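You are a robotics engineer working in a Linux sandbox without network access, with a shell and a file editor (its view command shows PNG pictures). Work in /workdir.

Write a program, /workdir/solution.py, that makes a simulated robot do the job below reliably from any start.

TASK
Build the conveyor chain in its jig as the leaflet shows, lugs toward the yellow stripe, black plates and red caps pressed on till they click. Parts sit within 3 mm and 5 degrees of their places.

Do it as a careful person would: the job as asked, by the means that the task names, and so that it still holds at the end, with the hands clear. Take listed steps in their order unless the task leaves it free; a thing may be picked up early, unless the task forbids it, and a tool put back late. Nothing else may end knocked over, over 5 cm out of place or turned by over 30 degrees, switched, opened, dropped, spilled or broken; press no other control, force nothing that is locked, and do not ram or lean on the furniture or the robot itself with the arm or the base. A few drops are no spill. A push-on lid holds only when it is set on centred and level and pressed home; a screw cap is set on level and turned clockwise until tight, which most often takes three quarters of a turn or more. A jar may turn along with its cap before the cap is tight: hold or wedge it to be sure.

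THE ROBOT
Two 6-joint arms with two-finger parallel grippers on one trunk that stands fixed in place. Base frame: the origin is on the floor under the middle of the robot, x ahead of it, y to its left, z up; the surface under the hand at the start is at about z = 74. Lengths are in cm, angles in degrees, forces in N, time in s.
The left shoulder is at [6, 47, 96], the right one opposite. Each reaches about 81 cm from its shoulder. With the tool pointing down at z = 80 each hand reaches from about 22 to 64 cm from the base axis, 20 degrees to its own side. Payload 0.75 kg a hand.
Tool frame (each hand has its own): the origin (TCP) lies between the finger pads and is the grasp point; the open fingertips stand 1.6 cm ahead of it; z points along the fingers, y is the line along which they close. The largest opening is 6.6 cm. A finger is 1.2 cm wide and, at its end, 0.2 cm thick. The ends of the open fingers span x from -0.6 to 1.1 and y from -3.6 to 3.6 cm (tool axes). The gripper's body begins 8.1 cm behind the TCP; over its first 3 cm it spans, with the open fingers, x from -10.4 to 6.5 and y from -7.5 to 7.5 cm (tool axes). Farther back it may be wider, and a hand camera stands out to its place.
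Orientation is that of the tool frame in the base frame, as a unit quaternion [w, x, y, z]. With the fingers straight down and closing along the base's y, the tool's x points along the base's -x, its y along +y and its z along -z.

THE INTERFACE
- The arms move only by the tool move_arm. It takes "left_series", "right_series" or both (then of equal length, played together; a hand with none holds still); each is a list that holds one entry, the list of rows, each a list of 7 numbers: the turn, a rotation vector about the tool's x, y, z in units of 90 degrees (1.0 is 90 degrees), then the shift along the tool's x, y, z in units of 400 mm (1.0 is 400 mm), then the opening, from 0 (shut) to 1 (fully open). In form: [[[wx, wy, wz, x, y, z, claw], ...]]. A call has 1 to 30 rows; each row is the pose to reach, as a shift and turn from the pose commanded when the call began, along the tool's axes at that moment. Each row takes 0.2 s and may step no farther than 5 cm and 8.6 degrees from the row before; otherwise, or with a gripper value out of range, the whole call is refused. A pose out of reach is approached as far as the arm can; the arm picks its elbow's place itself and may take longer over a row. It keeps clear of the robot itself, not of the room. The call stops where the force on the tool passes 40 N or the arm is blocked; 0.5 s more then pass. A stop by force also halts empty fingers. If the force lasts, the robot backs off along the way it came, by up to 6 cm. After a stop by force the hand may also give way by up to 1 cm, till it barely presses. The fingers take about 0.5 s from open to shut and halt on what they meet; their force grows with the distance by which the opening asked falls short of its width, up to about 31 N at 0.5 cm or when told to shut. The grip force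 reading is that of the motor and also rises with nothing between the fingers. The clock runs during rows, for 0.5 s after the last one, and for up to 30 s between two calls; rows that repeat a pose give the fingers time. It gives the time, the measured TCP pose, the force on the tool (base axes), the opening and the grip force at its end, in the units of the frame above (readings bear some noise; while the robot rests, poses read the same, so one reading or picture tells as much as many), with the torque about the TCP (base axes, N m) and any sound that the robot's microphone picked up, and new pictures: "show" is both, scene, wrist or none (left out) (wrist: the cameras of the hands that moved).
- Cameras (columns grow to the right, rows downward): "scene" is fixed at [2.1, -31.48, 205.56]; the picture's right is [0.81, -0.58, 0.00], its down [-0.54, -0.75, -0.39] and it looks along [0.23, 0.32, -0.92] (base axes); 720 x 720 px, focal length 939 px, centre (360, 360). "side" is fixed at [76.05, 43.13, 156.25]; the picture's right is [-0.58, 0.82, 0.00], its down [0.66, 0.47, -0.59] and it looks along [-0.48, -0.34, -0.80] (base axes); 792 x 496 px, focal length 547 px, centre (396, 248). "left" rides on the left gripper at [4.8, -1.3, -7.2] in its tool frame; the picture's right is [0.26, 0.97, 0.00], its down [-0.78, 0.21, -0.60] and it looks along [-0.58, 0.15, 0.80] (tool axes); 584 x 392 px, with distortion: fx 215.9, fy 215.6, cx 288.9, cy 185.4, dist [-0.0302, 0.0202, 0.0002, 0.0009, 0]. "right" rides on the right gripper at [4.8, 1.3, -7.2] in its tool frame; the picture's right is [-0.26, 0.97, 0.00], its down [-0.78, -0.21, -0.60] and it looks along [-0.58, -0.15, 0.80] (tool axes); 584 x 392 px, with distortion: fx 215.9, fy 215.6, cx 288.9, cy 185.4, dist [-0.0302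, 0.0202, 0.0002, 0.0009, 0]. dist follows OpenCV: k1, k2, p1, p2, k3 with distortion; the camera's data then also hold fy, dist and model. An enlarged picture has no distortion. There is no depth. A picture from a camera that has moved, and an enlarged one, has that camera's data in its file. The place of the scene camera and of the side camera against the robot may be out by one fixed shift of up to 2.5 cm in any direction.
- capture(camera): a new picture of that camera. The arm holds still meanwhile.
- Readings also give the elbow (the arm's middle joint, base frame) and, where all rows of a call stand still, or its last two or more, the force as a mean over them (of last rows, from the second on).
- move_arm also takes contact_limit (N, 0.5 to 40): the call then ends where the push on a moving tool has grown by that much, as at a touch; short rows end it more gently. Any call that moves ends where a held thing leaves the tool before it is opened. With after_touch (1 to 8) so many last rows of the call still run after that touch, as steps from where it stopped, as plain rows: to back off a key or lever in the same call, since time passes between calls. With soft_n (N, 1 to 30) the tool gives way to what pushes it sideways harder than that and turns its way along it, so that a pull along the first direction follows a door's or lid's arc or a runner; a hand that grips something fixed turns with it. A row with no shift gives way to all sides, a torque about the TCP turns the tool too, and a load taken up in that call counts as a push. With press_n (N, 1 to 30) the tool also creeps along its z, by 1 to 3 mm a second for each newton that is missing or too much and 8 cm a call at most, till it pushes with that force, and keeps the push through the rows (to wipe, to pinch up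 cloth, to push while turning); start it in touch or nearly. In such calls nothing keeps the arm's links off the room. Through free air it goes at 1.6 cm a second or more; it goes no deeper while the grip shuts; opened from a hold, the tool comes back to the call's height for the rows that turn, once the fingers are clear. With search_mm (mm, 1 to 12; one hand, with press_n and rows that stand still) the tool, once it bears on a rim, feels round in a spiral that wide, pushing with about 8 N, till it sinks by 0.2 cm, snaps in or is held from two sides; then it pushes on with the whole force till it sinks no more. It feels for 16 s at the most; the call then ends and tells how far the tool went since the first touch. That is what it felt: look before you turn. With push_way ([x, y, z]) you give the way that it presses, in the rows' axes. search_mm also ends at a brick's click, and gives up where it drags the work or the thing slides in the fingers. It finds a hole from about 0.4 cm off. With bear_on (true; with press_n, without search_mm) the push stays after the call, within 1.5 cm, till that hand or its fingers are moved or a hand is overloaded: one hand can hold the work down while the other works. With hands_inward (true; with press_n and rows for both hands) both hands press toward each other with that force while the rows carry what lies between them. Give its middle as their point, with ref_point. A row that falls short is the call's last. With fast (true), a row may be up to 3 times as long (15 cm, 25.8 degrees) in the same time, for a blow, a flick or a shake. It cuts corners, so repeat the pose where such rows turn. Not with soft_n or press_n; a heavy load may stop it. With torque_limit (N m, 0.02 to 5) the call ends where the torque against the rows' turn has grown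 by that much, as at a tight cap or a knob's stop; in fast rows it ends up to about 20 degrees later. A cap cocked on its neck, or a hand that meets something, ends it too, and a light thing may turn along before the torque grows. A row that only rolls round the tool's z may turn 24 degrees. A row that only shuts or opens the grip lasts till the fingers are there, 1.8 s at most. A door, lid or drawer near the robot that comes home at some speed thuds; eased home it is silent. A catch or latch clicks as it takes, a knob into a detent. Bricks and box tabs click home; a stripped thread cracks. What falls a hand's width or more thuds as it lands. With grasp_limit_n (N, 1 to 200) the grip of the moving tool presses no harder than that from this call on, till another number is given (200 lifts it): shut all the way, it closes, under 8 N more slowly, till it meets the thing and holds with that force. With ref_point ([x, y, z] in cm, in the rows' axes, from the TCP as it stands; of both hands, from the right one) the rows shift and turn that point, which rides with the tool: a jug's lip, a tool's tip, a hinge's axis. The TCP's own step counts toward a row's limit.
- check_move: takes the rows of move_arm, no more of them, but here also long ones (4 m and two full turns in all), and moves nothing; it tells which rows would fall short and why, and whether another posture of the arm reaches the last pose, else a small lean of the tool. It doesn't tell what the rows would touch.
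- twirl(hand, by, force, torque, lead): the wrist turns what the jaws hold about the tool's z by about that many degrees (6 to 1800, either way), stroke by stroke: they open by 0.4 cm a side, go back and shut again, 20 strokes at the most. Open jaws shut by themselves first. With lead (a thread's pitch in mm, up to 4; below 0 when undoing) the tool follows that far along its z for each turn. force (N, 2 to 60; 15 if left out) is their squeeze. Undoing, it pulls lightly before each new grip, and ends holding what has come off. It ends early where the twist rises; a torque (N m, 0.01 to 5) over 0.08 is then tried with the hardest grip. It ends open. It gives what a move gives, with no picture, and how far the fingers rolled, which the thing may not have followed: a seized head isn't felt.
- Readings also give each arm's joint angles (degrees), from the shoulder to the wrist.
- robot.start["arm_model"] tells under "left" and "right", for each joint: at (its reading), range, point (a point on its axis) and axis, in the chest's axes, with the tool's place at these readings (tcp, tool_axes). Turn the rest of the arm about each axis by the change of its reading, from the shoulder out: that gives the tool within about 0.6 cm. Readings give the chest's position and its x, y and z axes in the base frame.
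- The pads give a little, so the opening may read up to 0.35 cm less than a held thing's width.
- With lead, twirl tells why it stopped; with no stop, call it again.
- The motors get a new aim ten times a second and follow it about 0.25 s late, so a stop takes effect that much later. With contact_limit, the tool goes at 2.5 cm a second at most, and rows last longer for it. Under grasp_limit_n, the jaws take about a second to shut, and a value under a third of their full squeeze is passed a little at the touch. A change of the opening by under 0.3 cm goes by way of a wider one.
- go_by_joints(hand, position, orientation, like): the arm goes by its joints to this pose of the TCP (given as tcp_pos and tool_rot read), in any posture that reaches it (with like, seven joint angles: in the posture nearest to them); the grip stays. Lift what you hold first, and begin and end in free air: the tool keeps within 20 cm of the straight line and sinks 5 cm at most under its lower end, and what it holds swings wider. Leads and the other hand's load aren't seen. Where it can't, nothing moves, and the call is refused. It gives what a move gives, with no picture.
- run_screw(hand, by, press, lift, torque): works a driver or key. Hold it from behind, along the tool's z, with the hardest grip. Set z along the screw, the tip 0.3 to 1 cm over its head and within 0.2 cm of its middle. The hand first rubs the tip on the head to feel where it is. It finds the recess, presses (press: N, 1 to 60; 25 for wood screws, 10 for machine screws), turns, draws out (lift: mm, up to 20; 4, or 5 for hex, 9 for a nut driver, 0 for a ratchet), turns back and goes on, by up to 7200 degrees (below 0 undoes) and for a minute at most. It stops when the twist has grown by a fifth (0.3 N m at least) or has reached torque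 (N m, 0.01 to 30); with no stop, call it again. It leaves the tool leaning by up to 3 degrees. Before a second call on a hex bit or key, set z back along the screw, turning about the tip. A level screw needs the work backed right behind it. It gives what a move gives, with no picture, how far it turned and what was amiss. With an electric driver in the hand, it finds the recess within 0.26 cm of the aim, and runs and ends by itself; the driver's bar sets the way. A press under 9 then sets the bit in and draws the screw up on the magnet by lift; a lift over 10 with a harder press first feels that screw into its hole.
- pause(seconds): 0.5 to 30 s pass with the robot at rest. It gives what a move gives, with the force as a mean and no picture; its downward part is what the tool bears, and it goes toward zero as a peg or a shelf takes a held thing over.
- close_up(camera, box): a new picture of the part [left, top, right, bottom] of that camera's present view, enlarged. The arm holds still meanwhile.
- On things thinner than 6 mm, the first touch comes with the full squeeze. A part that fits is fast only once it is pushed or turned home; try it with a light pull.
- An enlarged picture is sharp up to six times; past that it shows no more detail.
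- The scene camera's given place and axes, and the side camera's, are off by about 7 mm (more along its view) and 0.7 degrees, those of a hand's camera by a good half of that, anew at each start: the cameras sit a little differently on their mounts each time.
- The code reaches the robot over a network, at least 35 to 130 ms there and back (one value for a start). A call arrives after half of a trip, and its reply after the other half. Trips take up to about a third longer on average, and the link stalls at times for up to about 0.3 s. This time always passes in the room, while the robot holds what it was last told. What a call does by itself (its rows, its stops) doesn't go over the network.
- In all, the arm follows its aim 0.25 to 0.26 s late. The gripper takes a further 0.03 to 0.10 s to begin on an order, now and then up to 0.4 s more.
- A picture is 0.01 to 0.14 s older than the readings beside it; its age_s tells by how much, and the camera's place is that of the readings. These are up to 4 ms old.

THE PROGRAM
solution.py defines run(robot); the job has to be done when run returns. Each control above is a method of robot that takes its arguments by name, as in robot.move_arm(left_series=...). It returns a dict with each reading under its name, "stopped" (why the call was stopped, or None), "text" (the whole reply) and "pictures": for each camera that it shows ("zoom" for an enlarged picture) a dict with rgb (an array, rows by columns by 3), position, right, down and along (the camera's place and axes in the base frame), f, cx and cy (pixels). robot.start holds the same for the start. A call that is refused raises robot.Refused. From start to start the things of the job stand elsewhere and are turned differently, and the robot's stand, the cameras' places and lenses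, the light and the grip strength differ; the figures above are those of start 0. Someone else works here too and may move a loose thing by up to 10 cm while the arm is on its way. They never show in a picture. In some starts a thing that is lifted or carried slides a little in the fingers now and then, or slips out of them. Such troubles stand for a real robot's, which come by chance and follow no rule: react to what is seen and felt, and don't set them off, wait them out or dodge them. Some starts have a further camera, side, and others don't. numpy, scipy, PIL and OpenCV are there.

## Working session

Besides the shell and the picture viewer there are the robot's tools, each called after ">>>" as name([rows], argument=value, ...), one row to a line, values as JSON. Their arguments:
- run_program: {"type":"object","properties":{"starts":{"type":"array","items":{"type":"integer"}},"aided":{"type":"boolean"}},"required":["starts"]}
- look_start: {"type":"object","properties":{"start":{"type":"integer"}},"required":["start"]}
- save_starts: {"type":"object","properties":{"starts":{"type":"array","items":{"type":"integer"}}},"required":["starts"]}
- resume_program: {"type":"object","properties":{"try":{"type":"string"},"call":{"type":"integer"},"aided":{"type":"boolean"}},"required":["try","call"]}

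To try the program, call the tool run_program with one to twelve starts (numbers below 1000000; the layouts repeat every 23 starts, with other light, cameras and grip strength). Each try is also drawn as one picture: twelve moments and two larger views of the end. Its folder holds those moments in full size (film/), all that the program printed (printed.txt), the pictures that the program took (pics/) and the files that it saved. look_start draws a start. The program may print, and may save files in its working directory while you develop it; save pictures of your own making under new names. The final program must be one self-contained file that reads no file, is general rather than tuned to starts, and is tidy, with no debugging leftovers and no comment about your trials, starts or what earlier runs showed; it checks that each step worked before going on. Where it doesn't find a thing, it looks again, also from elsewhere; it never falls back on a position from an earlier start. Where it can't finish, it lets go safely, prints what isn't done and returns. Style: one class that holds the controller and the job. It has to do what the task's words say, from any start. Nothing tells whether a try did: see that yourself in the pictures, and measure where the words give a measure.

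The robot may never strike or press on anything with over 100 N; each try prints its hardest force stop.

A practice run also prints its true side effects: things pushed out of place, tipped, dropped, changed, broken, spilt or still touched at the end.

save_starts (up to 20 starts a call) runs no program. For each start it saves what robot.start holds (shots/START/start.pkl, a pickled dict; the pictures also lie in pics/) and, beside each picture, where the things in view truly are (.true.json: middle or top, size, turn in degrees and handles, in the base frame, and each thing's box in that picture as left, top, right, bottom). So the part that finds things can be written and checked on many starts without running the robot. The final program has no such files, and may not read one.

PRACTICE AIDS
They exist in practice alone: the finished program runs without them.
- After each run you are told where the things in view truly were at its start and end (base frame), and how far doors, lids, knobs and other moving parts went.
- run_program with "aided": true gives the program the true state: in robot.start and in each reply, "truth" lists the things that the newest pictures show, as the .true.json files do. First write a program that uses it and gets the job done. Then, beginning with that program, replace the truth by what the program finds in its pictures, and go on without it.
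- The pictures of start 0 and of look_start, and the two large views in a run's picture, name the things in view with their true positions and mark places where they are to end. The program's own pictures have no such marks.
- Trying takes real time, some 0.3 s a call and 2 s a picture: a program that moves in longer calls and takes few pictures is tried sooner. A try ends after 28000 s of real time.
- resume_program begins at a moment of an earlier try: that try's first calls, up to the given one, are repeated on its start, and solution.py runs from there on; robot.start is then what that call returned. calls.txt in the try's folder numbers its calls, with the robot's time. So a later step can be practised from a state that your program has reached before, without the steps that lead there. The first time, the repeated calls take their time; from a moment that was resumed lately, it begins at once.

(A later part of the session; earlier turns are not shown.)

```bash
cd /workdir; cat src/75_handle.py
```

```text
    # ------------------------------------------------------------ handling a part

    def reach_down(self, plan):
        """Lowers the fingers to the part, over which the hand stands."""
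        arm, part, grasp = plan.arm, plan.part, plan.grasp
        tool = part.pose @ plan.turn @ grasp.tool
        back = unit(UP - tool[:3, 1] * tool[2, 1])
        top = min(carry(part.pose, part.kind.corners)[:, 2].max() - tool[2, 3] + FINGERTIP, 3) + 0.5
        fingers, around = carry(tool, hand_points(FULL_OPENING, grasp.width)[0][:18]), self.obstacles(part)
        rise = max(top, 1.8)
        while rise < 6 and clearance(fingers + back * rise, around).min() < 0.3:
            rise += 0.5
        self.settle(arm, shifted(tool, back * rise), 0.25)
        if not self.sight(arm, part):
            raise RuntimeError(f"the {part.kind.name} was lost from sight")
        tool = part.pose @ plan.turn @ grasp.tool
        part.misses.append(tool)
        self.set_opening(arm, plan.opening)
        self.settle(arm, shifted(tool, back * max(top, 1.2)), 0.1)
        self.land(arm, shifted(tool, -UP * 0.25 * grasp.flush), True, back)
        if true_tool(arm)[2, 3] > tool[2, 3] + 0.5:
            raise RuntimeError(f"the fingers did not get down to the {part.kind.name}")

    def drag(self, plan):
        """Swings a plate that cannot be gripped by one of its holes: to a free side, and rather toward the arm."""
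        arm, part = plan.arm, plan.part
        self.reach_down(plan)
        pivot, hole = carry(part.pose @ plan.turn, [(x, 0, 0) for x in ENDS])
        swings = [nudged(np.eye(4), np.r_[0, 0, angle, 0, 0, 0], pivot) for angle in (-0.7, 0.7)]
        corners = np.array([carry(swing @ part.pose, part.kind.corners) for swing in swings])
        room = clearance(corners + UP * 0.3, self.obstacles(part)).min(1, initial=0.3)
        swing = swings[np.argmin([norm(carry(swing, hole) - arm.shoulder) for swing in swings] - 40 * room)]
        self.move(arm, shifted(true_tool(arm), carry(swing, hole) - hole), 0.5, 1.5)
        part.pose = swing @ part.pose

    def pick(self, plan):
        arm, part, grasp = plan.arm, plan.part, plan.grasp
        self.reach_down(plan)
        before = true_tool(arm)
        self.set_opening(arm, 0)
        if abs(arm.width + 0.15 - grasp.width) > 0.35 or arm.width < 0.03:
            self.set_opening(arm, plan.opening)
            raise RuntimeError(f"the fingers missed the {part.kind.name}")
        part.grip = inv(before) @ part.pose @ plan.turn
        part.grip[1, 3] = inv(grasp.tool)[1, 3]
        arm.held, part.grasp = part, grasp
        self.move(arm, shifted(before, UP * 2.5))
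        self.look_at_held(arm)

    def watch_held(self, arm, picture):
        """Measures how the held part sits in the fingers."""
        part, tool = arm.held, true_tool(arm)
        shape, guess = part.kind.shape, tool @ part.grip
        hiders, tips = solids_at(fingers_shape(arm.width), tool), carry(tool, UP)
        doubt = spread(2 if part.kind.radius > 2 else 1, 0.12)
        found = fit(shape, guess, [picture], doubt, 10, hiders, tips)
        for swing in (0, -10, 10, -20, 20, -35, 35):
            if found.score < 0.55:
                start = nudged(guess, np.r_[tool[:3, 1] * np.radians(swing), 0, 0, 0], tips)
                start = slide(shape, start, picture, 40, hiders, (-8, 0, 8))
                start = fit(shape, start, [picture], doubt * 9, 20, hiders).pose
                found = better(found, fit(shape, start, [picture], doubt, 8, hiders))
        if found.score < 0.4:
            raise RuntimeError(f"the {part.kind.name} was not made out in the fingers")
        part.grip = inv(tool) @ found.pose

    def check_grip(self, arm):
        """Refuses a grip in which the part has turned or slid too far to be set in."""
        grip, grasp = arm.held.grip, arm.held.grasp
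        lean, twist = np.degrees(np.arccos(-grip[2, 2])), abs(grip[1, 2]) * max(grasp.width, 3)
        slid = carry(inv(grip), UP * FINGERTIP) - carry(grasp.tool, UP * FINGERTIP)
        if lean > 40 or twist > 0.6 or slid[2] > (0.22 if grasp.flush else 0.65):
            raise RuntimeError(f"the {arm.held.kind.name} has slid in the fingers")

    def look_at_held(self, arm):
        self.watch_held(arm, self.look(arm, carry(true_tool(arm) @ arm.held.grip, arm.held.kind.corners), 1.5))

    def let_go(self, arm, slack=0.9):
        part, arm.held = arm.held, None
        part.pose, part.misses = true_tool(arm) @ part.grip, []
        self.set_opening(arm, arm.width + slack)

    def set_down(self, arm, goal):
        """Lowers the held part until it stands on the table, and lets go."""
        part = arm.held
        part.misses.append(goal @ inv(part.grip))
        self.travel(arm, shifted(goal @ inv(part.grip), UP * 3.5))
        with suppress(RuntimeError):
            self.look_at_held(arm)
        tool = goal @ inv(part.grip)
        if norm(gap(tool, part.misses[-1])[:3]) > 0.2:
            raise RuntimeError(f"the {part.kind.name} has turned in the fingers")
        self.settle(arm, shifted(tool, UP * 1.5), 0.25, 2)
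        for rise in (0.7, -0.15):
            self.land(arm, shifted(tool, UP * rise), touches=True)
            if true_tool(arm)[2, 3] > tool[2, 3] + rise + 0.3:
                break
        self.let_go(arm, 1.4)
        part.pose = goal
        if tilt_of(goal) > 8:
            self.look_for(arm, part)

    def put_aside(self, arm):
        """Sets the held part down at a free spot nearby, as level as the hand can."""
        part = arm.held
        spots, near = self.free_spots(part)
        stands = np.array([nearly_level(part, lean) for lean in (25, 32, 39, 46)])
        tools = spots[:, None, None] @ part.kind.turns[:, None] @ stands @ inv(part.grip)
        costs = self.strain(arm, tools) + 0.01 * norm(joints_for(arm, tools) - arm.joints, axis=-1)
        costs += near[:, None, None] + [0.1 * tilt_of(stand) for stand in stands] + shunned(part, tools)
        best = np.argsort(costs.min((1, 2)))[:40]
        tools, costs = tools[best], costs[best]
        costs += [self.crowding(part, some, [arm.width] * len(stands), 1.4) for some in tools]
        while costs.min() < 50 and not self.reaches(arm, tools[least_at(costs)]):
            costs[least_at(costs)[0]] += 50
        self.set_down(arm, tools[least_at(costs)] @ part.grip)

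    def look_at_seat(self, arm, seat, height):
        points = carry(self.jig @ seat.pose, seat.kind.corners)
        return self.look(arm, [points, points + UP * (height - seat.kind.level)], 5.5 - 0.9 * seat.kind.radius)

    def watch_seat(self, arm, seat, height):
        """Looks at a seat and at the part held over it; gives how far the part is below that height."""
        picture = self.look_at_seat(arm, seat, height)
        self.watch_held(arm, picture)
        if not self.locate(arm, picture) and not self.look_at_jig(arm):
            raise RuntimeError("the jig was not made out")
        return height - self.held_height(arm, seat)

    def over_seat(self, arm, seat, turned, height):
        """The pose of the hand at which its part is right over the seat, at a height from the jig's top."""
        self.check_grip(arm)
        return shifted(self.jig @ seat.pose @ turned @ inv(arm.held.grip), UP * (height - seat.kind.level))

    def line_up(self, arm, seat, turned, height):
        for _ in range(4):
            self.settle(arm, self.over_seat(arm, seat, turned, height), 0.1)
            self.watch_seat(arm, seat, height)
            if norm(gap(self.over_seat(arm, seat, turned, height), true_tool(arm)) * [2, 2, 2, 1, 1, 0.4]) < 0.15:
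                return

    def held_height(self, arm, seat):
        """How high over the jig's top the higher end of the held part is."""
        return ends_of(seat, inv(self.jig) @ true_tool(arm) @ arm.held.grip)[:, 2].max()

    def enter(self, arm, seat, turned, entry):
        """Gets the held part over the top of a pin, post or bush, or over a pocket's rim."""
        pocket = seat.kind is PIN_LINK
        for attempt, aside in enumerate(FEELERS):
            goal = self.over_seat(arm, seat, turned, entry - (0.35 if pocket else 0.2))
            # A link that is on its pin already can only swing about it to find the post.
            step = np.r_[0, 0, aside[0] / PITCH, 0, 0, 0] if entry == POST_TOP else np.r_[0, 0, 0, aside]
            self.land(arm, nudged(goal, step, goal[:3, 3]), touches=True)
            depth = 0
            if not pocket:
                self.bear(arm, 3)
                depth = self.watch_seat(arm, seat, entry)
            if depth < 0.25 and not self.clicked:
                dbg('MORE %.2f' % depth)
                self.rub(arm)
                depth = self.watch_seat(arm, seat, entry)
            dbg('ENTRY', seat.kind.name, seat.joints, entry, attempt, 'h=%.2f' % (entry - depth), fg(gap(inv(self.jig) @ true_tool(arm) @ arm.held.grip, seat.pose @ turned)), 'click' * self.clicked)
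            if self.clicked or depth > (0.1 if pocket else 0.22):
                return
            self.settle(arm, self.over_seat(arm, seat, turned, entry + 0.3), 0.1, 2)
        raise RuntimeError(f"the {seat.kind.name} did not go on")

    def press_home(self, arm, seat):
        """Pushes the held part down until it lies on the one below it, or clicks."""
        kind = seat.kind
        depth = kind.level - self.held_height(arm, seat)
        for push in (5, 9, 12) if kind.clicks else (2, 3, 4):
            self.move(arm, shifted(true_tool(arm), UP * depth), 0.7, push)
            depth = self.watch_seat(arm, seat, kind.level)
            dbg('PUSH', push, 'h=%.2f' % (kind.level - depth), 'click' * self.clicked)
            if self.clicked if kind.clicks else depth > -0.25:
                break

    def shows(self, arm, seat):
        """Tells whether a picture shows a part at home in the seat."""
        picture = self.look_at_seat(arm, seat, seat.kind.level)
        self.locate(arm, picture, seat)
        shrunk = [(planes + (0, 0, 0, 0.09), corners) for planes, corners in solids_at(self.assembly(), self.jig)]
        found = fit(seat.kind.shape, self.jig @ seat.pose, [picture], spread(0.3, 0.02), 4, self.in_hand(arm) + shrunk)
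        dbg('SEATED', seat.kind.name, seat.joints, '%.2f' % found.score, found.count, 'click' * self.clicked)
        return found.count > 50 and found.score > (0.62 if seat.kind is PIN_LINK else 0.47)

    def leave(self, arm):
        """Lets go of a part in the jig and lifts the hand off it."""
        with suppress(RuntimeError):
            self.move(arm, true_tool(arm))
        self.placed = arm, arm.held
        self.let_go(arm)
        self.move(arm, shifted(true_tool(arm), UP * 3.5))

    def tamp(self, arm, seat, part):
        """Presses a part that is seen on its pins with the shut fingertips; tells whether it bore the push."""
        if not (self.look_at_jig(arm) and self.sight(arm, part)):
            return False
        aside = np.abs(ends_of(seat, inv(self.jig @ seat.pose) @ part.pose)) - np.abs(ends_of(seat, np.eye(4)))
        dbg('NOTE tamp', np.abs(aside).max(0))
        if (np.abs(aside) > (0.3, 0.3, 0.7)).any():
            return False
        self.set_opening(arm, 0)
        tool = true_tool(arm)
        tip = carry(tool, (np.clip(-4 * tool[2, 0], -0.45, 0.45), 0, FINGERTIP))
        tool = shifted(tool, carry(self.jig @ seat.pose, UP * seat.kind.height) - tip)
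        self.settle(arm, shifted(tool, UP * 1.6), 0.1)
        self.land(arm, tool, touches=True)
        for _ in range(5):
            if not self.clicked:
                self.bear(arm, 4)
        pressing = true_tool(arm)
        self.move(arm, shifted(pressing, UP * 3.5))
        self.set_opening(arm, FULL_OPENING)
        dbg('NOTE tamped %.2f' % (pressing[2, 3] - tool[2, 3]), self.clicked)
        return abs(pressing[2, 3] - tool[2, 3]) < 0.4

    def shows_from_above(self, arm, seat):
        self.hover(arm, (self.jig @ seat.pose)[:2, 3], 11, -40 * arm.sign)
        return self.look_at_jig(arm) and self.shows(arm, seat)

    def check_seat(self, seat):
        """Counts the part that was left in the jig as built if it is at home; one that should click may need a push."""
        arm, part = self.placed
        self.set_opening(arm, FULL_OPENING)
        home = self.shows(arm, seat)
        if not seat.kind.clicks:
            home = home or self.shows_from_above(arm, seat)
        elif not (home and self.clicked):
            pressed = self.tamp(arm, seat, part)
            home = self.clicked or (pressed and self.shows(arm, seat))
        self.placed, self.clicked = None, False
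        if home:
            self.loose = [thing for thing in self.loose if thing is not part]
            self.built.append(seat)

    def insert(self, arm, seat, turned):
        """Lowers the held part into its seat and lets go."""
        self.travel(arm, self.over_seat(arm, seat, turned, seat.entries[0] + 2))
        self.look_at_jig(arm)
        self.watch_seat(arm, seat, seat.entries[0] + 2)
        self.line_up(arm, seat, turned, seat.entries[0] + 0.4)
        self.clicked = False
        for entry in seat.entries:
            if self.held_height(arm, seat) > entry - 0.25:
                self.enter(arm, seat, turned, entry)
        self.press_home(arm, seat)
        self.leave(arm)
```

```bash
cd /workdir; cat src/00_head.py src/10_geom.py src/20_shape.py src/30_parts.py
```

```text
"""Builds the conveyor chain in its jig. Lengths are in cm."""
from collections import Counter
from contextlib import suppress
from itertools import islice, product
from types import SimpleNamespace

import cv2
import numpy as np
from numpy.linalg import inv, norm
from scipy.spatial import ConvexHull
from scipy.spatial.transform import Rotation

TABLE = 74.0
WORK_AREA = np.array([[20.0, -50.0], [78.0, 54.0]])
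PITCH = 5.08
SHEET = 0.4
JIG_HEIGHT = 2.0
FULL_OPENING = 6.6
EMPTY = 0.15
FINGERTIP = 1.6
EDGE_NOISE = 1.5
TIPPED = 50


# ---------------------------------------------------------------- poses

UP = np.array([0.0, 0.0, 1.0])


def unit(v):
    return v / (norm(v, axis=-1, keepdims=True) + 1e-12)


def turn(vector):
    """Rotation matrix of a rotation vector in radians."""
    return cv2.Rodrigues(np.array(vector, float))[0]


def turn_of(matrix):
    return Rotation.from_matrix(matrix).as_rotvec()


def tipping(start, end):
    """The least turn that takes one direction to another."""
    return Rotation.align_vectors([end], [start])[0].as_matrix()


def pose(position=(0, 0, 0), axes=None, yaw=0.0):
    """A 4 x 4 pose, turned by yaw degrees about the vertical."""
    out = np.eye(4)
    out[:3, :3] = turn(UP * np.radians(yaw)) @ (np.eye(3) if axes is None else axes)
    out[:3, 3] = position
    return out


def carry(frame, points):
    return np.asarray(points, float) @ frame[:3, :3].T + frame[:3, 3]


def shifted(frame, by):
    return pose(by) @ frame


def nudged(frame, step, pivot):
    """The frame turned by step[:3] about the pivot, then shifted by step[3:]."""
    axes = turn(step[:3])
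    return pose(pivot - axes @ pivot + step[3:], axes) @ frame


def gap(goal, frame):
    """The turn and the shift that take the frame to the goal."""
    return np.r_[turn_of(goal[:3, :3] @ frame[:3, :3].T), goal[:3, 3] - frame[:3, 3]]


def yaw_of(frame):
    return np.degrees(np.arctan2(frame[1, 0], frame[0, 0]))


def tilt_of(frame):
    return np.degrees(np.arccos(np.clip(frame[2, 2], -1, 1)))


def spread(degrees, cm):
    """The covariance of a pose whose three turns and three shifts have these deviations."""
    return np.diag(np.r_[np.radians(degrees) * np.ones(3), cm * np.ones(3)] ** 2)


def least_at(costs):
    return np.unravel_index(costs.argmin(), costs.shape)


# ---------------------------------------------------------------- edge models

# What an edge looks like: how log(r, g, b) changes on leaving the face that it bounds.
# Upright steel mirrors the mat, so that its foot shows only once it is tipped over.
NONE, ANY, DARK, LIGHT, RED, BLUE, YELLOW, MIRROR = range(8)
CUES = unit(np.array([[0, 0, 0], [0, 0, 0], [0.3, 1, 0.7], [-1, -0.4, -0.6], [-1, 0.7, 0.3],
                      [0.2, 0.8, -1], [-1, -0.2, 1]]))
WHEN_UPRIGHT = np.array([NONE, ANY, DARK, LIGHT, RED, BLUE, YELLOW, NONE])
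WHEN_TIPPED = np.array([NONE, ANY, DARK, ANY, RED, BLUE, YELLOW, ANY])


def new_shape():
    """Edge samples, upright rods whose outline depends on the view, and convex solids that hide things."""
    return SimpleNamespace(edges=np.zeros((0, 15)), rods=np.zeros((0, 5)), solids=[])


def add_edge(shape, points, tangent, face, other, cues, lift=0.0):
    """Samples of an edge that has `face` on its left. The cues are for it as an outline and as a crease."""
    rows = np.zeros((len(points), 15))
    rows[:, 0:3], rows[:, 3:6], rows[:, 6:9], rows[:, 9:12] = points, tangent, face, other
    rows[:, 12:14], rows[:, 14] = cues, lift
    shape.edges = np.vstack([shape.edges, rows])


def add_line(shape, a, b, face, other, cues, step=0.2):
    a, b = np.array(a, float), np.array(b, float)
    count = int(norm(b - a) / step + 0.77)
    if count and max(cues):
        add_edge(shape, a + np.outer((np.arange(count) + 0.5) / count, b - a), unit(b - a), face, other, cues)


def add_solid(shape, corners):
    planes = ConvexHull(corners).equations
    planes = planes[np.unique(planes.round(4) + 0.0, axis=0, return_index=True)[1]]
    shape.solids.append((planes, np.array(corners, float)))


def add_rim(shape, corners, z, cues, step=0.2, wall=1):
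    """A level line or counter-clockwise polygon. wall: 1 for a top rim, -1 for a pocket's rim, 0 for paint."""
    corners = np.c_[corners, np.full(len(corners), z)][::-1 if wall < 0 else 1]
    for a, b in zip(corners, np.roll(corners, -1, 0) if len(corners) > 2 else corners[1:]):
        add_line(shape, a, b, UP, unit(np.cross(b - a, UP)) if wall else UP, cues, step)


def add_mouth(shape, x, radius):
    """A hole in the underside."""
    corners = circle(radius, 24) + (x, 0, 0)
    for a, b in zip(corners, np.roll(corners, -1, 0)):
        add_line(shape, a, b, -UP, -UP, (NONE, ANY))


def add_prism(shape, corners, low, high, top=(NONE, NONE), foot=NONE, step=0.2):
    add_rim(shape, corners, high, top, step)
    base = np.c_[corners, np.full(len(corners), low)]
    for a, b in zip(base, np.roll(base, -1, 0)):
        add_line(shape, a, b, unit(np.cross(b - a, UP)), -UP, (foot, foot if foot == MIRROR else NONE), step)
    add_solid(shape, np.vstack([base, base + UP * (high - low)]))


def add_turned(shape, x, profile, step=0.15):
    """A turned piece. Its profile runs up the outside and in over the top: (radius, z, outline cue, crease cue)."""
    centre = np.array([x, 0.0, 0.0])
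    top = max(point[1] for point in profile)
    path = np.array([(0.0, profile[0][1])] + [point[:2] for point in profile])
    normals = unit(np.diff(path, axis=0))[:, ::-1] * [1, -1]
    for (radius, z, *cues), below, above, after in zip(profile, normals, normals[1:], profile[1:]):
        if max(cues):
            out = circle(1.0, max(16, 4 * int(1.57 * radius / step + 0.77)))
            along = np.cross(UP, out)
            faces = [out * n[0] + UP * n[1] for n in (above, below)]
            if above[0] < -0.01:
                add_edge(shape, centre + out * radius + UP * z, -along, *faces[::-1], cues, top - z)
            else:
                add_edge(shape, centre + out * radius + UP * z, along, *faces, cues)
        if above[0] > 0.99:
            heights = np.linspace(z + 0.1, after[1] - 0.1, int((after[1] - z) / step + 0.27))
            if cues[0] or after[2]:
                shape.rods = np.vstack([shape.rods] + [[x, 0, h, radius, after[2] or cues[0]] for h in heights])
            ring = centre + circle(radius, 12)
            add_solid(shape, np.vstack([ring + UP * z, ring + UP * after[1]]))


def add_shape(shape, part, frame, edges=True):
    """Adds another shape, which stands upright at the given pose."""
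    if edges:
        rows, rods = part.edges.copy(), part.rods.copy()
        rows[:, :12] = (rows[:, :12].reshape(-1, 3) @ frame[:3, :3].T).reshape(-1, 12)
        rows[:, :3] += frame[:3, 3]
        rods[:, :3] = carry(frame, rods[:, :3])
        shape.edges, shape.rods = np.vstack([shape.edges, rows]), np.vstack([shape.rods, rods])
    shape.solids += solids_at(part, frame)


def solids_at(shape, frame):
    back = inv(frame)
    return [(planes @ back, carry(frame, corners)) for planes, corners in shape.solids]


def clearance(points, solids):
    """About how far each point is from the nearest solid or the room beneath one."""
    least = np.full(np.shape(points)[:-1], np.inf)
    for planes, _ in solids:
        planes = planes[planes[:, 2] > -0.7]
        least = np.minimum(least, (points @ planes[:, :3].T + planes[:, 3]).max(-1))
    return least


def circle(radius, count):
    angles = np.arange(count) * 2 * np.pi / count
    return radius * np.c_[np.cos(angles), np.sin(angles), np.zeros(count)]


def oblong(x0, x1, y0, y1):
    return np.array([[x0, y0], [x1, y0], [x1, y1], [x0, y1]], float)


def link_outline(radius, x=0.0):
    angles = np.linspace(-np.pi / 2, np.pi / 2, 9)
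    end = np.c_[PITCH / 2 + radius * np.cos(angles), radius * np.sin(angles)]
    return np.vstack([end, -end]) + [x, 0]


# ---------------------------------------------------------------- the things of the job

ENDS = (-PITCH / 2, PITCH / 2)
OUTLINE = link_outline(1.19)
TRAY_OUTLINE = oblong(-8.5, 8.5, -4.42, 4.42)
STRIPE = oblong(-15.52, 15.52, 2.1, 2.93)


def pin_link_shape():
    shape = new_shape()
    add_prism(shape, OUTLINE, 0, SHEET, (LIGHT, LIGHT), MIRROR)
    for x in ENDS:
        add_turned(shape, x, [(0.39, SHEET, NONE, NONE), (0.39, 4.01, ANY, ANY), (0.3, 4.1, NONE, NONE),
                              (0, 4.1, NONE, NONE)])
    return shape


def bush_link_shape():
    shape = new_shape()
    add_prism(shape, OUTLINE, 0, SHEET, (DARK, NONE), DARK)
    for x in ENDS:
        add_turned(shape, x, [(0.745, SHEET, NONE, NONE), (0.745, 1.96, ANY, LIGHT), (0.63, 2.01, NONE, NONE),
                              (0.63, 2.34, LIGHT, LIGHT), (0.57, 2.4, NONE, NONE), (0.49, 2.4, NONE, NONE),
                              (0.44, 2.35, LIGHT, LIGHT), (0.44, 0, NONE, NONE)])
    return shape


def roller_shape():
    shape = new_shape()
    add_turned(shape, 0, [(1.43, 0.095, LIGHT, NONE), (1.43, 1.505, LIGHT, LIGHT), (1.335, 1.6, NONE, NONE),
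                          (0.872, 1.6, NONE, NONE), (0.772, 1.49, LIGHT, LIGHT), (0.772, 0, NONE, NONE)])
    return shape


def black_plate_shape():
    shape = new_shape()
    add_prism(shape, OUTLINE, 0, SHEET, (DARK, NONE), DARK)
    for x in ENDS:
        add_rim(shape, circle(0.66, 24)[:, :2] + [x, 0], SHEET, (DARK, NONE), wall=-1)
    return shape


def lug_plate_shape():
    shape = new_shape()
    add_prism(shape, OUTLINE, 0, SHEET, (ANY, ANY), MIRROR)
    for x in ENDS:
        add_mouth(shape, x, 0.428)
        add_rim(shape, circle(0.428, 24)[:, :2] + [x, 0], SHEET, (ANY, ANY), wall=-1)
    add_prism(shape, oblong(-1.38, 1.38, 1.0, 2.18), 0, SHEET + 0.03)
    add_prism(shape, oblong(-1.38, 1.38, 1.85, 2.18), 0, 1.98, (ANY, ANY), MIRROR)
    add_line(shape, (1.38, 1.25, SHEET), (1.38, 1.85, SHEET), UP, (1, 0, 0), (ANY, ANY))
    add_line(shape, (-1.38, 1.85, SHEET), (-1.38, 1.25, SHEET), UP, (-1, 0, 0), (ANY, ANY))
    return shape


def cap_shape():
    shape = bore_shape()
    add_turned(shape, 0, [(0.75, 0, RED, NONE), (0.75, 1.01, RED, ANY), (0.6, 1.17, RED, NONE),
                          (0, 1.17, NONE, NONE)], 0.08)
    return shape


def bore_shape():
    shape = new_shape()
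    add_mouth(shape, 0, 0.42)
    return shape


def jig_shape():
    """Its origin is the middle of its top, and the stripe lies toward +y."""
    shape = new_shape()
    add_prism(shape, oblong(-15.98, 15.98, -2.975, 2.975), -JIG_HEIGHT, 0, (BLUE, NONE), BLUE, 0.4)
    shape.edges = shape.edges[(shape.edges[:, 1] < 2) | (shape.edges[:, 2] < -0.5)]
    add_rim(shape, STRIPE, 0.02, (YELLOW, YELLOW), 0.3, wall=0)
    for side in (-1, 1):
        add_rim(shape, link_outline(1.23, side * PITCH), 0, (ANY, ANY), wall=-1)
        add_turned(shape, side * 2.5 * PITCH, [(0.385, 0, NONE, NONE), (0.385, 1.92, ANY, ANY),
                                               (0.3, 2.0, NONE, NONE), (0, 2.0, NONE, NONE)])
        add_prism(shape, side * oblong(15, 18.18, -1.17, 1.17), -JIG_HEIGHT, 0.45 - JIG_HEIGHT, (BLUE, NONE), BLUE, 0.3)
    return shape


def tray_shape():
    shape = new_shape()
    add_prism(shape, TRAY_OUTLINE, 0, 0.4, (LIGHT, NONE), LIGHT, 0.3)
    for side in (-1, 1):
        add_prism(shape, side * oblong(-8, 8, 2.98, 3.58), 0.4, 1.4)
    return shape


def leaflet_shape():
    """Its origin is the middle of its bottom edge, and it leans back toward +x."""
    shape = new_shape()
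    corners = np.array([(14.9, 21, 25.7), (0, 21, 0), (0, -21, 0), (14.9, -21, 25.7)])
    face = unit(np.array([-25.7, 0, 14.9]))
    for a, b in zip(corners, corners[1:]):
        add_line(shape, a, b, face, face, (LIGHT, LIGHT), 0.6)
    add_solid(shape, np.vstack([corners, [(x, y, -1) for x in (0, 20) for y in (-21.5, 21.5)]]))
    return shape


def blocks_shape(*blocks):
    """Blocks that stand on the floor, each (x0, x1, y0, y1, height)."""
    shape = new_shape()
    for *sides, height in blocks:
        add_prism(shape, oblong(*sides), 0, height)
    return shape


def finger_point(width, side, across, outer, rise):
    """A point of a finger, `rise` above its tip; across runs from -1 to 1, outer from 0 (the pad) to 1."""
    return np.array([across * (0.501 + 0.277 * rise) - 0.081 * rise,
                     side * (width / 2 + 0.1 * rise + outer * (0.165 + 0.352 * rise)), FINGERTIP - rise])


def fingers_shape(width):
    shape = new_shape()
    ring = ((-1, 0), (1, 0), (1, 1), (-1, 1))
    for side in (-1, 1):
        tip, middle, root = (np.array([finger_point(width, side, *corner, rise) for corner in ring[::side]])
                             for rise in (0, 3.8, 7.1))
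        add_solid(shape, np.vstack([tip, root]))
        faces = unit(np.cross(middle - tip, np.roll(tip, -1, 0) - tip))
        for k in range(4):
            add_line(shape, tip[k], middle[k], faces[k], faces[k - 1], (DARK, NONE), 0.1)
            add_line(shape, tip[k - 1], tip[k], UP, faces[k - 1], (DARK, NONE), 0.06)
    return shape


def hand_points(opening, width):
    """Points on the hand as it shuts from an opening to a width, and the room that each of them needs."""
    points = [finger_point(apart, side, across, outer, rise) for rise in (0, 0.5, 1, 1.6, 2.4, 3.4, 4.6, 6, 8)
              for apart, outer in ((width + 0.1, 0), ((width + opening) / 2, 0.5), (opening, 1))
              for side in (-1, 1) for across in (-1, 0, 1)]
    points += [(x, y * side, z) for side in (-1, 0, 1)
               for x, y, z in ((6.5, 3, -7.2), (2.5, 7.5, -8.1), (-2.5, 7.5, -8.1), (-6.5, 3, -8.1), (-10.4, 3, -8.1))]
    points = np.array(points)
    return points, 0.3 + 0.15 * (FINGERTIP - points[:, 2])
```

```bash
cd /workdir; cat src/40_fit.py; cat tools/lib.py tools/ed.py; cat tools/dev.py; cat mk sq lg
```

```text
# ---------------------------------------------------------------- fitting models to pictures

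def new_picture(shot, camera):
    """An undistorted picture whose camera has the given pose."""
    rgb = cv2.GaussianBlur(shot["rgb"].astype(np.float32), (0, 0), 0.7)
    return SimpleNamespace(rgb=rgb, f=shot["f"], centre=np.array([shot["cx"], shot["cy"]]) - 0.5,
                           size=np.array(rgb.shape[1::-1]), camera=camera)


def camera_of(shot):
    axes = np.array([shot["right"], shot["down"], shot["along"]]).T
    return pose(shot["position"], Rotation.from_matrix(axes).as_matrix())


def project(picture, points):
    local = (np.asarray(points) - picture.camera[:3, 3]) @ picture.camera[:3, :3]
    return local[..., :2] / np.maximum(local[..., 2:], 0.1) * picture.f + picture.centre


def sample(image, pixels):
    pixels = pixels.astype(np.float32)
    return cv2.remap(image, pixels[..., 0], pixels[..., 1], cv2.INTER_LINEAR, borderMode=cv2.BORDER_REPLICATE)


def hidden(points, eye, solids, margin):
    """Which points have a solid, grown by the margin, between them and the eye."""
    out = np.zeros(len(points), bool)
    for planes, _ in solids:
        start = points @ planes[:, :3].T + planes[:, 3] - margin
        rate = planes[:, :3] @ eye + planes[:, 3] - margin - start
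        cross = -start / np.where(np.abs(rate) < 1e-9, 1e-9, rate)
        enter = np.where(rate < 0, cross, 0).max(1, initial=0)
        leave = np.where(rate >= 0, cross, 1).min(1, initial=1)
        out |= enter < leave
    return out


def all_edges(shape, eye):
    """Points, tangents, outward directions, cues and lifts of a shape's edges, seen from an eye in its frame."""
    points, tangent, face, other = (shape.edges[:, k:k + 3] for k in (0, 3, 6, 9))
    sight = unit(eye - points)
    facing = ((sight * face).sum(1) > 0).astype(int) + ((sight * other).sum(1) > 0)
    cues = np.choose(facing, [NONE, shape.edges[:, 12], shape.edges[:, 13]])
    parts = [(points, tangent, np.cross(tangent, face), cues, shape.edges[:, 14])]
    axis, radius = shape.rods[:, :3], shape.rods[:, 3:4]
    level = (eye - axis) * [1, 1, 0]
    lean = np.minimum(radius / (norm(level, axis=1, keepdims=True) + 1e-9), 1)
    for side in (-1, 1):
        out = unit(level) * lean + side * np.cross(UP, unit(level)) * np.sqrt(1 - lean ** 2)
        parts.append((axis + out * radius, np.tile(UP, (len(axis), 1)), out,
                      shape.rods[:, 4] * (lean[:, 0] < 0.5), np.zeros(len(axis))))
    return [np.concatenate(column) for column in zip(*parts)]


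def visible_edges(shape, frame, picture, hiders=()):
    """The edge samples of a shape that show in a picture, with their pixels and outward normals."""
    eye = picture.camera[:3, 3]
    own_eye = carry(inv(frame), eye)
    own, tangent, out, cues, lift = all_edges(shape, own_eye)
    cues = (WHEN_TIPPED if tilt_of(frame) > TIPPED else WHEN_UPRIGHT)[cues.astype(int)]
    points = carry(frame, own)
    pixels = project(picture, points)
    index = np.flatnonzero((cues > 0) & (pixels > 3).all(1) & (pixels < picture.size - 4).all(1))
    index = index[~hidden(own[index] + np.outer(lift[index], UP), own_eye, shape.solids, -0.02)]
    index = index[~hidden(points[index], eye, hiders, 0.06)]
    along = unit(project(picture, carry(frame, own[index] + 0.01 * tangent[index])) - pixels[index])
    away = project(picture, carry(frame, own[index] + 0.01 * out[index])) - pixels[index]
    normals = along[:, ::-1] * [1, -1]
    normals *= np.where((normals * away).sum(1) < 0, -1, 1)[:, None]
    return SimpleNamespace(index=index, points=points[index], pixels=pixels[index], normals=normals, cues=cues[index])


def edge_worth(inner, outer, cues):
    """The size of a colour step, and from 0 to 1 how well it suits the cue."""
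    size = norm(outer - inner, axis=-1)
    change = np.log((outer + 12) / (inner + 12))
    contrast = norm(change, axis=-1)
    agreement = np.where(cues == ANY, 1, (change * CUES[cues]).sum(-1) / (contrast + 1e-6))
    worth = np.clip(agreement * 3, 0, 1) * contrast ** 2 / (contrast ** 2 + 0.01) * size ** 2 / (size ** 2 + 30)
    return size, worth


def edges_near(picture, seen, reach):
    """For each sample, the offsets along its normal and the worth of the best few edges within reach."""
    steps = np.arange(-reach - 2, reach + 3)
    line = seen.pixels[:, None] + steps[None, :, None] * seen.normals[:, None]
    along = (seen.normals[:, ::-1] * [1, -1])[:, None]
    profile = sum(sample(picture.rgb, line + k * along) for k in (-1.2, 0, 1.2)) / 3
    size, worth = edge_worth(profile[:, :-2], profile[:, 2:], seen.cues[:, None])
    before, here, after = size[:, :-2], size[:, 1:-1], size[:, 2:]
    worth = worth[:, 1:-1] * ((here >= before) & (here > after))
    offsets = steps[2:-2] + np.clip(0.5 * (after - before) / np.maximum(2 * here - before - after, 1e-6), -0.5, 0.5)
    best = np.argsort(-worth, axis=1)[:, :5]
    return np.take_along_axis(offsets, best, 1), np.take_along_axis(worth, best, 1)


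def edge_rates(picture, seen, pivot):
    """Pixels by which each sample moves along its normal for a unit turn about the pivot or a unit shift."""
    local = (seen.points - picture.camera[:3, 3]) @ picture.camera[:3, :3]
    rate = np.c_[seen.normals, -(seen.normals * local[:, :2]).sum(1) / local[:, 2]] * picture.f / local[:, 2:]
    rate = rate @ picture.camera[:3, :3].T
    return np.c_[np.cross(seen.points - pivot, rate), rate]


def fit(shape, guess, pictures, doubt, reach=8, hiders=(), pivot=None, start=None):
    """Moves a shape from the guess, which has the given doubt about the pivot, onto the pictures' edges.

    Gives its pose, the share of its visible edges that were found, their count, and the information
    that the pictures hold about the pose.
    """
    pivot = guess[:3, 3] if pivot is None else pivot
    frame = guess if start is None else start
    prior = inv(doubt)
    found = SimpleNamespace(pose=frame, score=0.0, count=0, information=np.zeros((6, 6)))
    for width in (reach, max(reach // 2, 3), 3):
        views = [(picture, visible_edges(shape, frame, picture, hiders)) for picture in pictures]
        views = [(picture, seen) for picture, seen in views if len(seen.index)]
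        if not views:
            return found
        at = carry(frame @ inv(guess), pivot)
        so_far = np.r_[gap(frame, guess)[:3], at - pivot]
        offsets, worth = map(np.vstack, zip(*[edges_near(picture, seen, width) for picture, seen in views]))
        rates = np.vstack([edge_rates(picture, seen, at) for picture, seen in views])
        step = np.zeros(6)
        for blur in np.geomspace(width / 2, max(width / 8, 0.7), 8):
            misses = offsets - (rates @ step)[:, None]
            votes = worth ** 2 * np.exp(-0.5 * (misses / blur) ** 2)
            votes /= votes.sum(1, keepdims=True) + 0.15
            noise = EDGE_NOISE ** 2 + blur ** 2
            information = rates.T @ (rates * votes.sum(1)[:, None]) / noise
            step = np.linalg.solve(information + prior, rates.T @ (votes * offsets).sum(1) / noise - prior @ so_far)
        frame = nudged(frame, step, at)
    hits = (worth * np.exp(-0.5 * ((offsets - (rates @ step)[:, None]) / 1.1) ** 2)).max(1)
    return SimpleNamespace(pose=frame, score=float(hits.mean()), count=len(hits), information=information)


def merit(found):
    """By how many samples a fit has more edges than chance would give it."""
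    return (found.score - 0.4) * found.count


def better(expected, other):
    """The expected fit, unless the other is clearly better."""
    return other if other.score > expected.score + 0.12 else expected


def slide(shape, guess, picture, reach, hiders=(), yaws=(0,)):
    """The guess, turned by one of the yaws and slid across the view by up to reach pixels, where it suits best."""
    stride = max(1.5, reach / 14)
    soft = cv2.GaussianBlur(picture.rgb, (0, 0), 0.5 * stride)
    ticks = np.arange(-reach, reach + 0.1, stride)
    shifts = np.stack(np.meshgrid(ticks, ticks), -1).reshape(-1, 2)
    best, frame = -1.0, guess
    for yaw in yaws:
        turned = nudged(guess, np.r_[UP * np.radians(yaw), 0, 0, 0], guess[:3, 3])
        seen = visible_edges(shape, turned, picture, hiders)
        if len(seen.index) < 10:
            continue
        some = slice(None, None, len(seen.index) // 160 + 1)
        spots, across = seen.pixels[some, None] + shifts, seen.normals[some, None] * stride
        worth = edge_worth(sample(soft, spots - across), sample(soft, spots + across), seen.cues[some, None])[1]
        scores = (worth ** 2).mean(0) * (1 - 0.1 * (shifts ** 2).sum(1) / reach ** 2)
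        if scores.max() > best:
            best = scores.max()
            middle = seen.pixels.mean(0) - picture.centre
            rays = unit(np.c_[[middle, middle + shifts[scores.argmax()]], [picture.f] * 2]) @ picture.camera[:3, :3].T
            frame = nudged(turned, np.r_[np.cross(*rays), 0, 0, 0], picture.camera[:3, 3])
    return frame


def fit_in_both(shape, guess, pictures, hiders):
    """Fits a shape to the first of two pictures, takes its distance from the second, and gives the fit to each."""
    frame = fit(shape, guess, pictures[:1], spread(10, 1), 16, hiders[0]).pose
    ray = unit(frame[:3, 3] - pictures[0].camera[:3, 3])
    starts = [shifted(frame, ray * step) for step in np.arange(-3, 3.1, 0.75)]
    fits = [fit(shape, start, pictures, spread(6, 0.5), 14, sum(hiders, [])) for start in starts]
    frame = fit(shape, max(fits, key=lambda one: one.score).pose, pictures, spread(6, 0.5), 10, sum(hiders, [])).pose
    return [fit(shape, frame, [picture], spread(0.5, 0.1), 12, some) for picture, some in zip(pictures, hiders)]


import pickle,glob,sys,time,json,os
for f in sorted(glob.glob('/workdir/src/*.py')): exec(compile(open(f).read(),f,'exec')) if not os.path.basename(f)[0] in '6789' else None
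exec(''.join(open(f).read() for f in sorted(glob.glob('/workdir/src/[6-9]*.py'))))
sys.path.insert(0,'/workdir/tools')
from mont import mont
np.set_printoptions(suppress=True,linewidth=200,precision=2)
def fmt(T): return '(%.2f %.2f %.2f y%.1f t%.1f)' % (*T[:3, 3], yaw_of(T), tilt_of(T))
def fg(g): return '<%.1f %.1f %.1f | %.2f %.2f %.2f>' % (*np.degrees(g[:3]), *g[3:])
class Run:
    def __init__(s,name):
        s.dir=glob.glob('/workdir/runs/'+name.replace(':','_start')+('' if ':' in name else '*'))[0];s.log=pickle.load(open(s.dir+'/log.pkl','rb'))
        F=sorted(glob.glob(s.dir+'/pics/*zoom.png'),key=lambda f:int(f.split('/')[-1].split('_')[0]));P=[l for l in s.log if l['what']=='pic']
        if len(F)!=len(P): print('pics',len(F),'logged',len(P))
        s.pics={l['n']:dict(l,file=f) for l,f in zip(P,F)}
        for l in P:
            f=s.dir+'/p%d.jpg'%l['n']
            if os.path.exists(f): s.pics[l['n']]=dict(l,file=f)
    def pic(s,n):
        l=s.pics[n];p=new_picture(dict(rgb=cv2.imread(l['file'])[...,::-1],f=l['f'],cx=l['centre'][0]+.5,cy=l['centre'][1]+.5),l['camera']);p.l=l;p.n=n;p.tool=l['camera']@inv(l['eye']);return p
    def fits(s,n): return [l for l in s.log if l['what']=='fit' and l['n']==n]
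def draw(p,items,hiders=(),s=1.5,im=None):
    if im is None: im=cv2.resize(np.clip(p.rgb,0,255).astype(np.uint8)[...,::-1],None,fx=s,fy=s,interpolation=cv2.INTER_CUBIC)
    for sh,T in items:
        v=visible_edges(sh,T,p,hiders)
        if not len(v.index): continue
        o,w=edges_near(p,v,3);h=(w*np.exp(-.5*(o/1.1)**2)).max(1)
        for u,k in zip(v.pixels,h): cv2.circle(im,tuple(int(round(x*16)) for x in (u+.5)*s-.5),16,(0,255,255) if k>.4 else (255,0,255),-1,cv2.LINE_AA,4)
    return im
def label(im,t,at=(4,22),c=(0,255,255),k=.7): cv2.putText(im,t,tuple(map(int,at)),0,k,(0,0,0),4);cv2.putText(im,t,tuple(map(int,at)),0,k,c,1,cv2.LINE_AA);return im
def calib(build,par,free,pics,Ts,doubt,hid=None,its=(10,8,6,4,3,3,2,2),sig=0.3):
    """build(par[,pic]) -> shape; each picture has its own pose with prior covariance doubt"""
    par=dict(par);p0=dict(par);Ts=list(Ts);G=list(Ts);n=len(free);W=inv(doubt)
    for width in its:
        H=np.zeros((n+6*len(pics),)*2);g=np.zeros(len(H));sc=[];cache={}
        for i,(p,T) in enumerate(zip(pics,Ts)):
            a=(p.key,) if build.__code__.co_argcount>1 else ()
            if a not in cache: cache[a]=(build(SimpleNamespace(**par),*a),[build(SimpleNamespace(**{**par,k:par[k]+1e-5}),*a) for k in free])
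            sh,shs=cache[a]
            v=visible_edges(sh,T,p,hid[i] if hid else ());o,w=edges_near(p,v,max(width,3));eye=carry(inv(T),p.camera[:3,3])
            Jp=np.array([((project(p,carry(T,all_edges(s2,eye)[0][v.index]))-v.pixels)*v.normals).sum(1)/1e-5 for s2 in shs]).T
            Jp[np.abs(Jp)>1000]=0
            Jm=np.c_[Jp,edge_rates(p,v,T[:3,3])];vt=w**2*np.exp(-.5*(o/(width/2.2))**2);vt/=vt.sum(1,keepdims=True)+.15
            ix=np.r_[np.arange(n),n+6*i+np.arange(6)];H[np.ix_(ix,ix)]+=Jm.T@(Jm*vt.sum(1)[:,None]);g[ix]+=Jm.T@(vt*o).sum(1)
            H[np.ix_(ix[n:],ix[n:])]+=W;g[ix[n:]]-=W@gap(T,G[i])
            sc.append((w*np.exp(-.5*(o/1.1)**2)).max(1).mean())
        H[range(n),range(n)]+=1/sig**2;g[:n]-=np.array([par[k]-p0[k] for k in free])/sig**2
        d=np.linalg.solve(H,g)
        for k,x in zip(free,d): par[k]+=x
        Ts=[nudged(T,d[n+6*i:n+6*i+6],T[:3,3]) for i,T in enumerate(Ts)]
    sd=np.sqrt(np.diag(inv(H)))
    print(' '.join('%s=%.3f(%.3f)'%(k,par[k],s) for k,s in zip(free,sd)),'score',np.round(sc,2))
    return par,Ts
def scene_of(p):
    """assembly shape and hiders for a logged picture"""
    l=p.l;job=ChainBuilder.__new__(ChainBuilder);job.built=SEATS[:l['built']]
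    hid=solids_at(fingers_shape(l['width']),p.tool)
    if l['held']: hid=hid+solids_at(KIND[l['held'][0]].shape,p.tool@l['held'][1])
    return job.assembly(),hid
KIND={k.name:k for k in KINDS}
import io
def job_at(run,n):
    S=pickle.load(open('/workdir/runs/'+run.replace(':','_start')+'/states.pkl','rb'));n=max(k for k in S if k<=n)
    K=list(KINDS)+list(SEATS)+[g for k in KINDS for g in k.grasps]+[g for k in KINDS for g in k.righting]
    class U(pickle.Unpickler):
        def persistent_load(s,i): return K[i]
    job=ChainBuilder.__new__(ChainBuilder);job.__dict__.update(U(io.BytesIO(S[n])).load());return job
def dbg(*a): pass
def sub(f,a,b):
    import glob
    f=glob.glob('/workdir/src/'+f+'*')[0] if f[0].isdigit() else f
    s=open(f).read(); assert s.count(a)==1,(f,a,s.count(a)); open(f,'w').write(s.replace(a,b))
def cut(f,a,b,new):
    import glob
    f=glob.glob('/workdir/src/'+f+'*')[0] if f[0].isdigit() else f
    s=open(f).read(); i=s.index(a); j=s.index(b,i) if b else len(s); open(f,'w').write(s[:i]+new+s[j:])


# ======== development hooks (not part of the final program)
import pickle, time, traceback, sys, copy
np.set_printoptions(suppress=True, linewidth=200, precision=2)
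LIMIT = [1500, 3600]
LOG = []; TXT = open('log.txt', 'w'); STATE = dict(n=0, t=0, t0=time.time())
def dbg(*a): print('[%d]' % STATE['n'], *a, file=TXT, flush=True)
def fmt(T): return '(%.2f %.2f %.2f y%.1f t%.1f)' % (*T[:3, 3], yaw_of(T), tilt_of(T))
def fg(g): return '<%.1f %.1f %.1f | %.2f %.2f %.2f>' % (*np.degrees(g[:3]), *g[3:])
def who(k=2):
    f = sys._getframe(k); out = []
    while f and len(out) < 5:
        if f.f_code.co_name not in ('send', 'drive', 'follow', 'snap', 'look', 'call', 'w', '_snap', '_send'): out.append(f.f_code.co_name)
        f = f.f_back
    return '<'.join(out[:3])
class Spy:
    def __init__(s, r): s.r = r; s.start = r.start; s.Refused = r.Refused
    def __getattr__(s, name):
        def call(**k):
            STATE['n'] += 1; STATE['m'] = STATE.get('m', 0) + 1
            if STATE['m'] > LIMIT[0] or time.time() - STATE['t0'] > LIMIT[1]: raise KeyboardInterrupt
            r = getattr(s.r, name)(**k); STATE['last'] = r; STATE['t'] = r.get('time_s', STATE['t'])
            if name == 'move_arm':
                odd = {a: b for a, b in r.items() if a not in s.start and 'mean force' not in a and 'allow a turn' not in a and a not in ('truth', 'stops so far')}
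                if odd or r['stopped']: dbg('REPLY', r['stopped'], odd)
            elif r.get('heard'): dbg('REPLY', name, dict(heard='pic ' + str(r['heard'])))
            return r
        return call
_fit = fit
def fit(shape, guess, pictures, doubt, reach=8, hiders=(), *a, **k):
    f = _fit(shape, guess, pictures, doubt, reach, hiders, *a, **k); n = getattr(pictures[0], 'n', -1)
    name = next((q.name for q in globals().get('KINDS', []) if q.shape is shape), 'jig' if len(shape.edges) > 600 else 'other')
    LOG.append(dict(what='fit', n=n, name=name, guess=guess, pose=f.pose, score=f.score, count=f.count, camera=pictures[0].camera.copy(), who=who()))
    v = visible_edges(shape, f.pose, pictures[0], hiders)
    if len(v.index): o, w = edges_near(pictures[0], v, 3); LOG[-1]['dots'] = (v.pixels.astype(np.float32), (w * np.exp(-.5 * (o / 1.1) ** 2)).max(1).astype(np.float16))
    if f.count: dbg('  fit', name, who(), 's=%.2f n=%d' % (f.score, f.count), fmt(f.pose), fg(gap(f.pose, guess)))
    return f
__snap, __send = ChainBuilder.snap, ChainBuilder.send
def _snap(self, arm, box):
    p = __snap(self, arm, box); p.n = STATE['n']
    LOG.append(dict(what='pic', n=p.n, side=arm.side, camera=p.camera.copy(), f=p.f, centre=p.centre, joints=arm.joints, width=arm.width, eye=arm.eye, jig=self.jig, who=who(), errors=arm.errors.copy(), built=len(self.built), held=arm.held and (arm.held.kind.name, arm.held.grip.copy()), truth=STATE['last'].get('truth')))
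    return p
def _send(self, arm, aims, **k):
    q0 = arm.joints
    try: return __send(self, arm, aims, **k)
    finally:
        r = STATE['last']; c = joints_at(arm, aims[-1])
        LOG.append(dict(what='move', n=STATE['n'], side=arm.side, q0=q0, q=arm.joints, c=c, rows=len(aims), lag=arm.lag.copy(), who=who(), tool=true_tool(arm), F=r.get(arm.side + '_wrist_force'), t=STATE['t'], J=np.array(r[arm.side + '_joint angles'])[[0, 1, 3, 4, 5, 6]]))
        dbg(arm.side[0], who(), len(aims), fmt(true_tool(arm) @ pose(axes=DOWN)), 'lag', (c - arm.joints).round(1), 'F', r.get(arm.side + '_wrist_force'), 'w', arm.width)
ChainBuilder.snap, ChainBuilder.send = _snap, _send
__land = ChainBuilder.land
def w(self, arm, goal, *a, **k):
    r = __land(self, arm, goal, *a, **k); dbg('  miss', fg(gap(goal, true_tool(arm))), 'elbow %.0f' % arm.joints[2]); LOG[-1]['miss'] = gap(goal, true_tool(arm)); return r
ChainBuilder.land = w
import io
def _known(): return list(KINDS) + list(SEATS) + [g for k in KINDS for g in k.grasps]+[g for k in KINDS for g in k.righting]
SAVED = {}; RESUME = None
def _save(job):
    ids = {id(o): i for i, o in enumerate(_known())}
    class P(pickle.Pickler):
        def persistent_id(s, o): return ids.get(id(o))
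    for a in job.arms: a.view.rgb = None
    b = io.BytesIO(); P(b).dump({k: v for k, v in job.__dict__.items() if k != 'robot'}); SAVED[STATE['n']] = b.getvalue()
def _load(job, data):
    K = _known()
    class U(pickle.Unpickler):
        def persistent_load(s, i): return K[i]
    job.__dict__.update(U(io.BytesIO(data)).load())
def _hook(name):
    f = getattr(ChainBuilder, name)
    def call(self, *a, **k):
        _save(self); return f(self, *a, **k)
    setattr(ChainBuilder, name, call)
_hook('advance'); _hook('recover')
def run(robot):
    if RESUME:
        job = ChainBuilder.__new__(ChainBuilder); job.robot = Spy(robot); STATE['n'] = RESUME[1]
        _load(job, RESUME[0])
    else: job = ChainBuilder(Spy(robot))
    try: job.work()
    except KeyboardInterrupt: print('DEV LIMIT')
    except Exception: print(traceback.format_exc()[-900:])
    finally:
        pickle.dump(LOG, open('log.pkl', 'wb')); pickle.dump(SAVED, open('states.pkl', 'wb'))
        print('built', len(job.built), 'calls', STATE['n'], 'sim %.0f real %.0f cpu %.0f' % (STATE['t'], time.time() - STATE['t0'], time.process_time()))
#!/bin/sh
cd /workdir; cat src/*.py tools/dev.py $1 > solution.py
#!/bin/sh
/workdir/sm "$@" | sed -E 's/\| [A-Z][0-9] [lr][0-9]+(\([0-9]\))? ok ?//g; s/\| [A-Z][0-9] [lr][0-9]+>(\([0-9]\))? [lr][0-9]+ ok ?//g' | cut -c1-${W:-1500}
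#!/bin/sh
# lg RUN from to [grep -v pattern]
f=$(ls -d /workdir/runs/$(echo $1 | sed 's/:/_start/')* | head -1)/log.txt
case $1 in *:*) f=/workdir/runs/$(echo $1 | sed 's/:/_start/')/log.txt;; esac
awk -v a=$2 -v b=$3 '{n=substr($1,2)+0} n>=a&&n<=b' $f | grep -v -E "${4:-zzzz}" | sed 's/  */ /g' | cut -c1-${W:-170}
```

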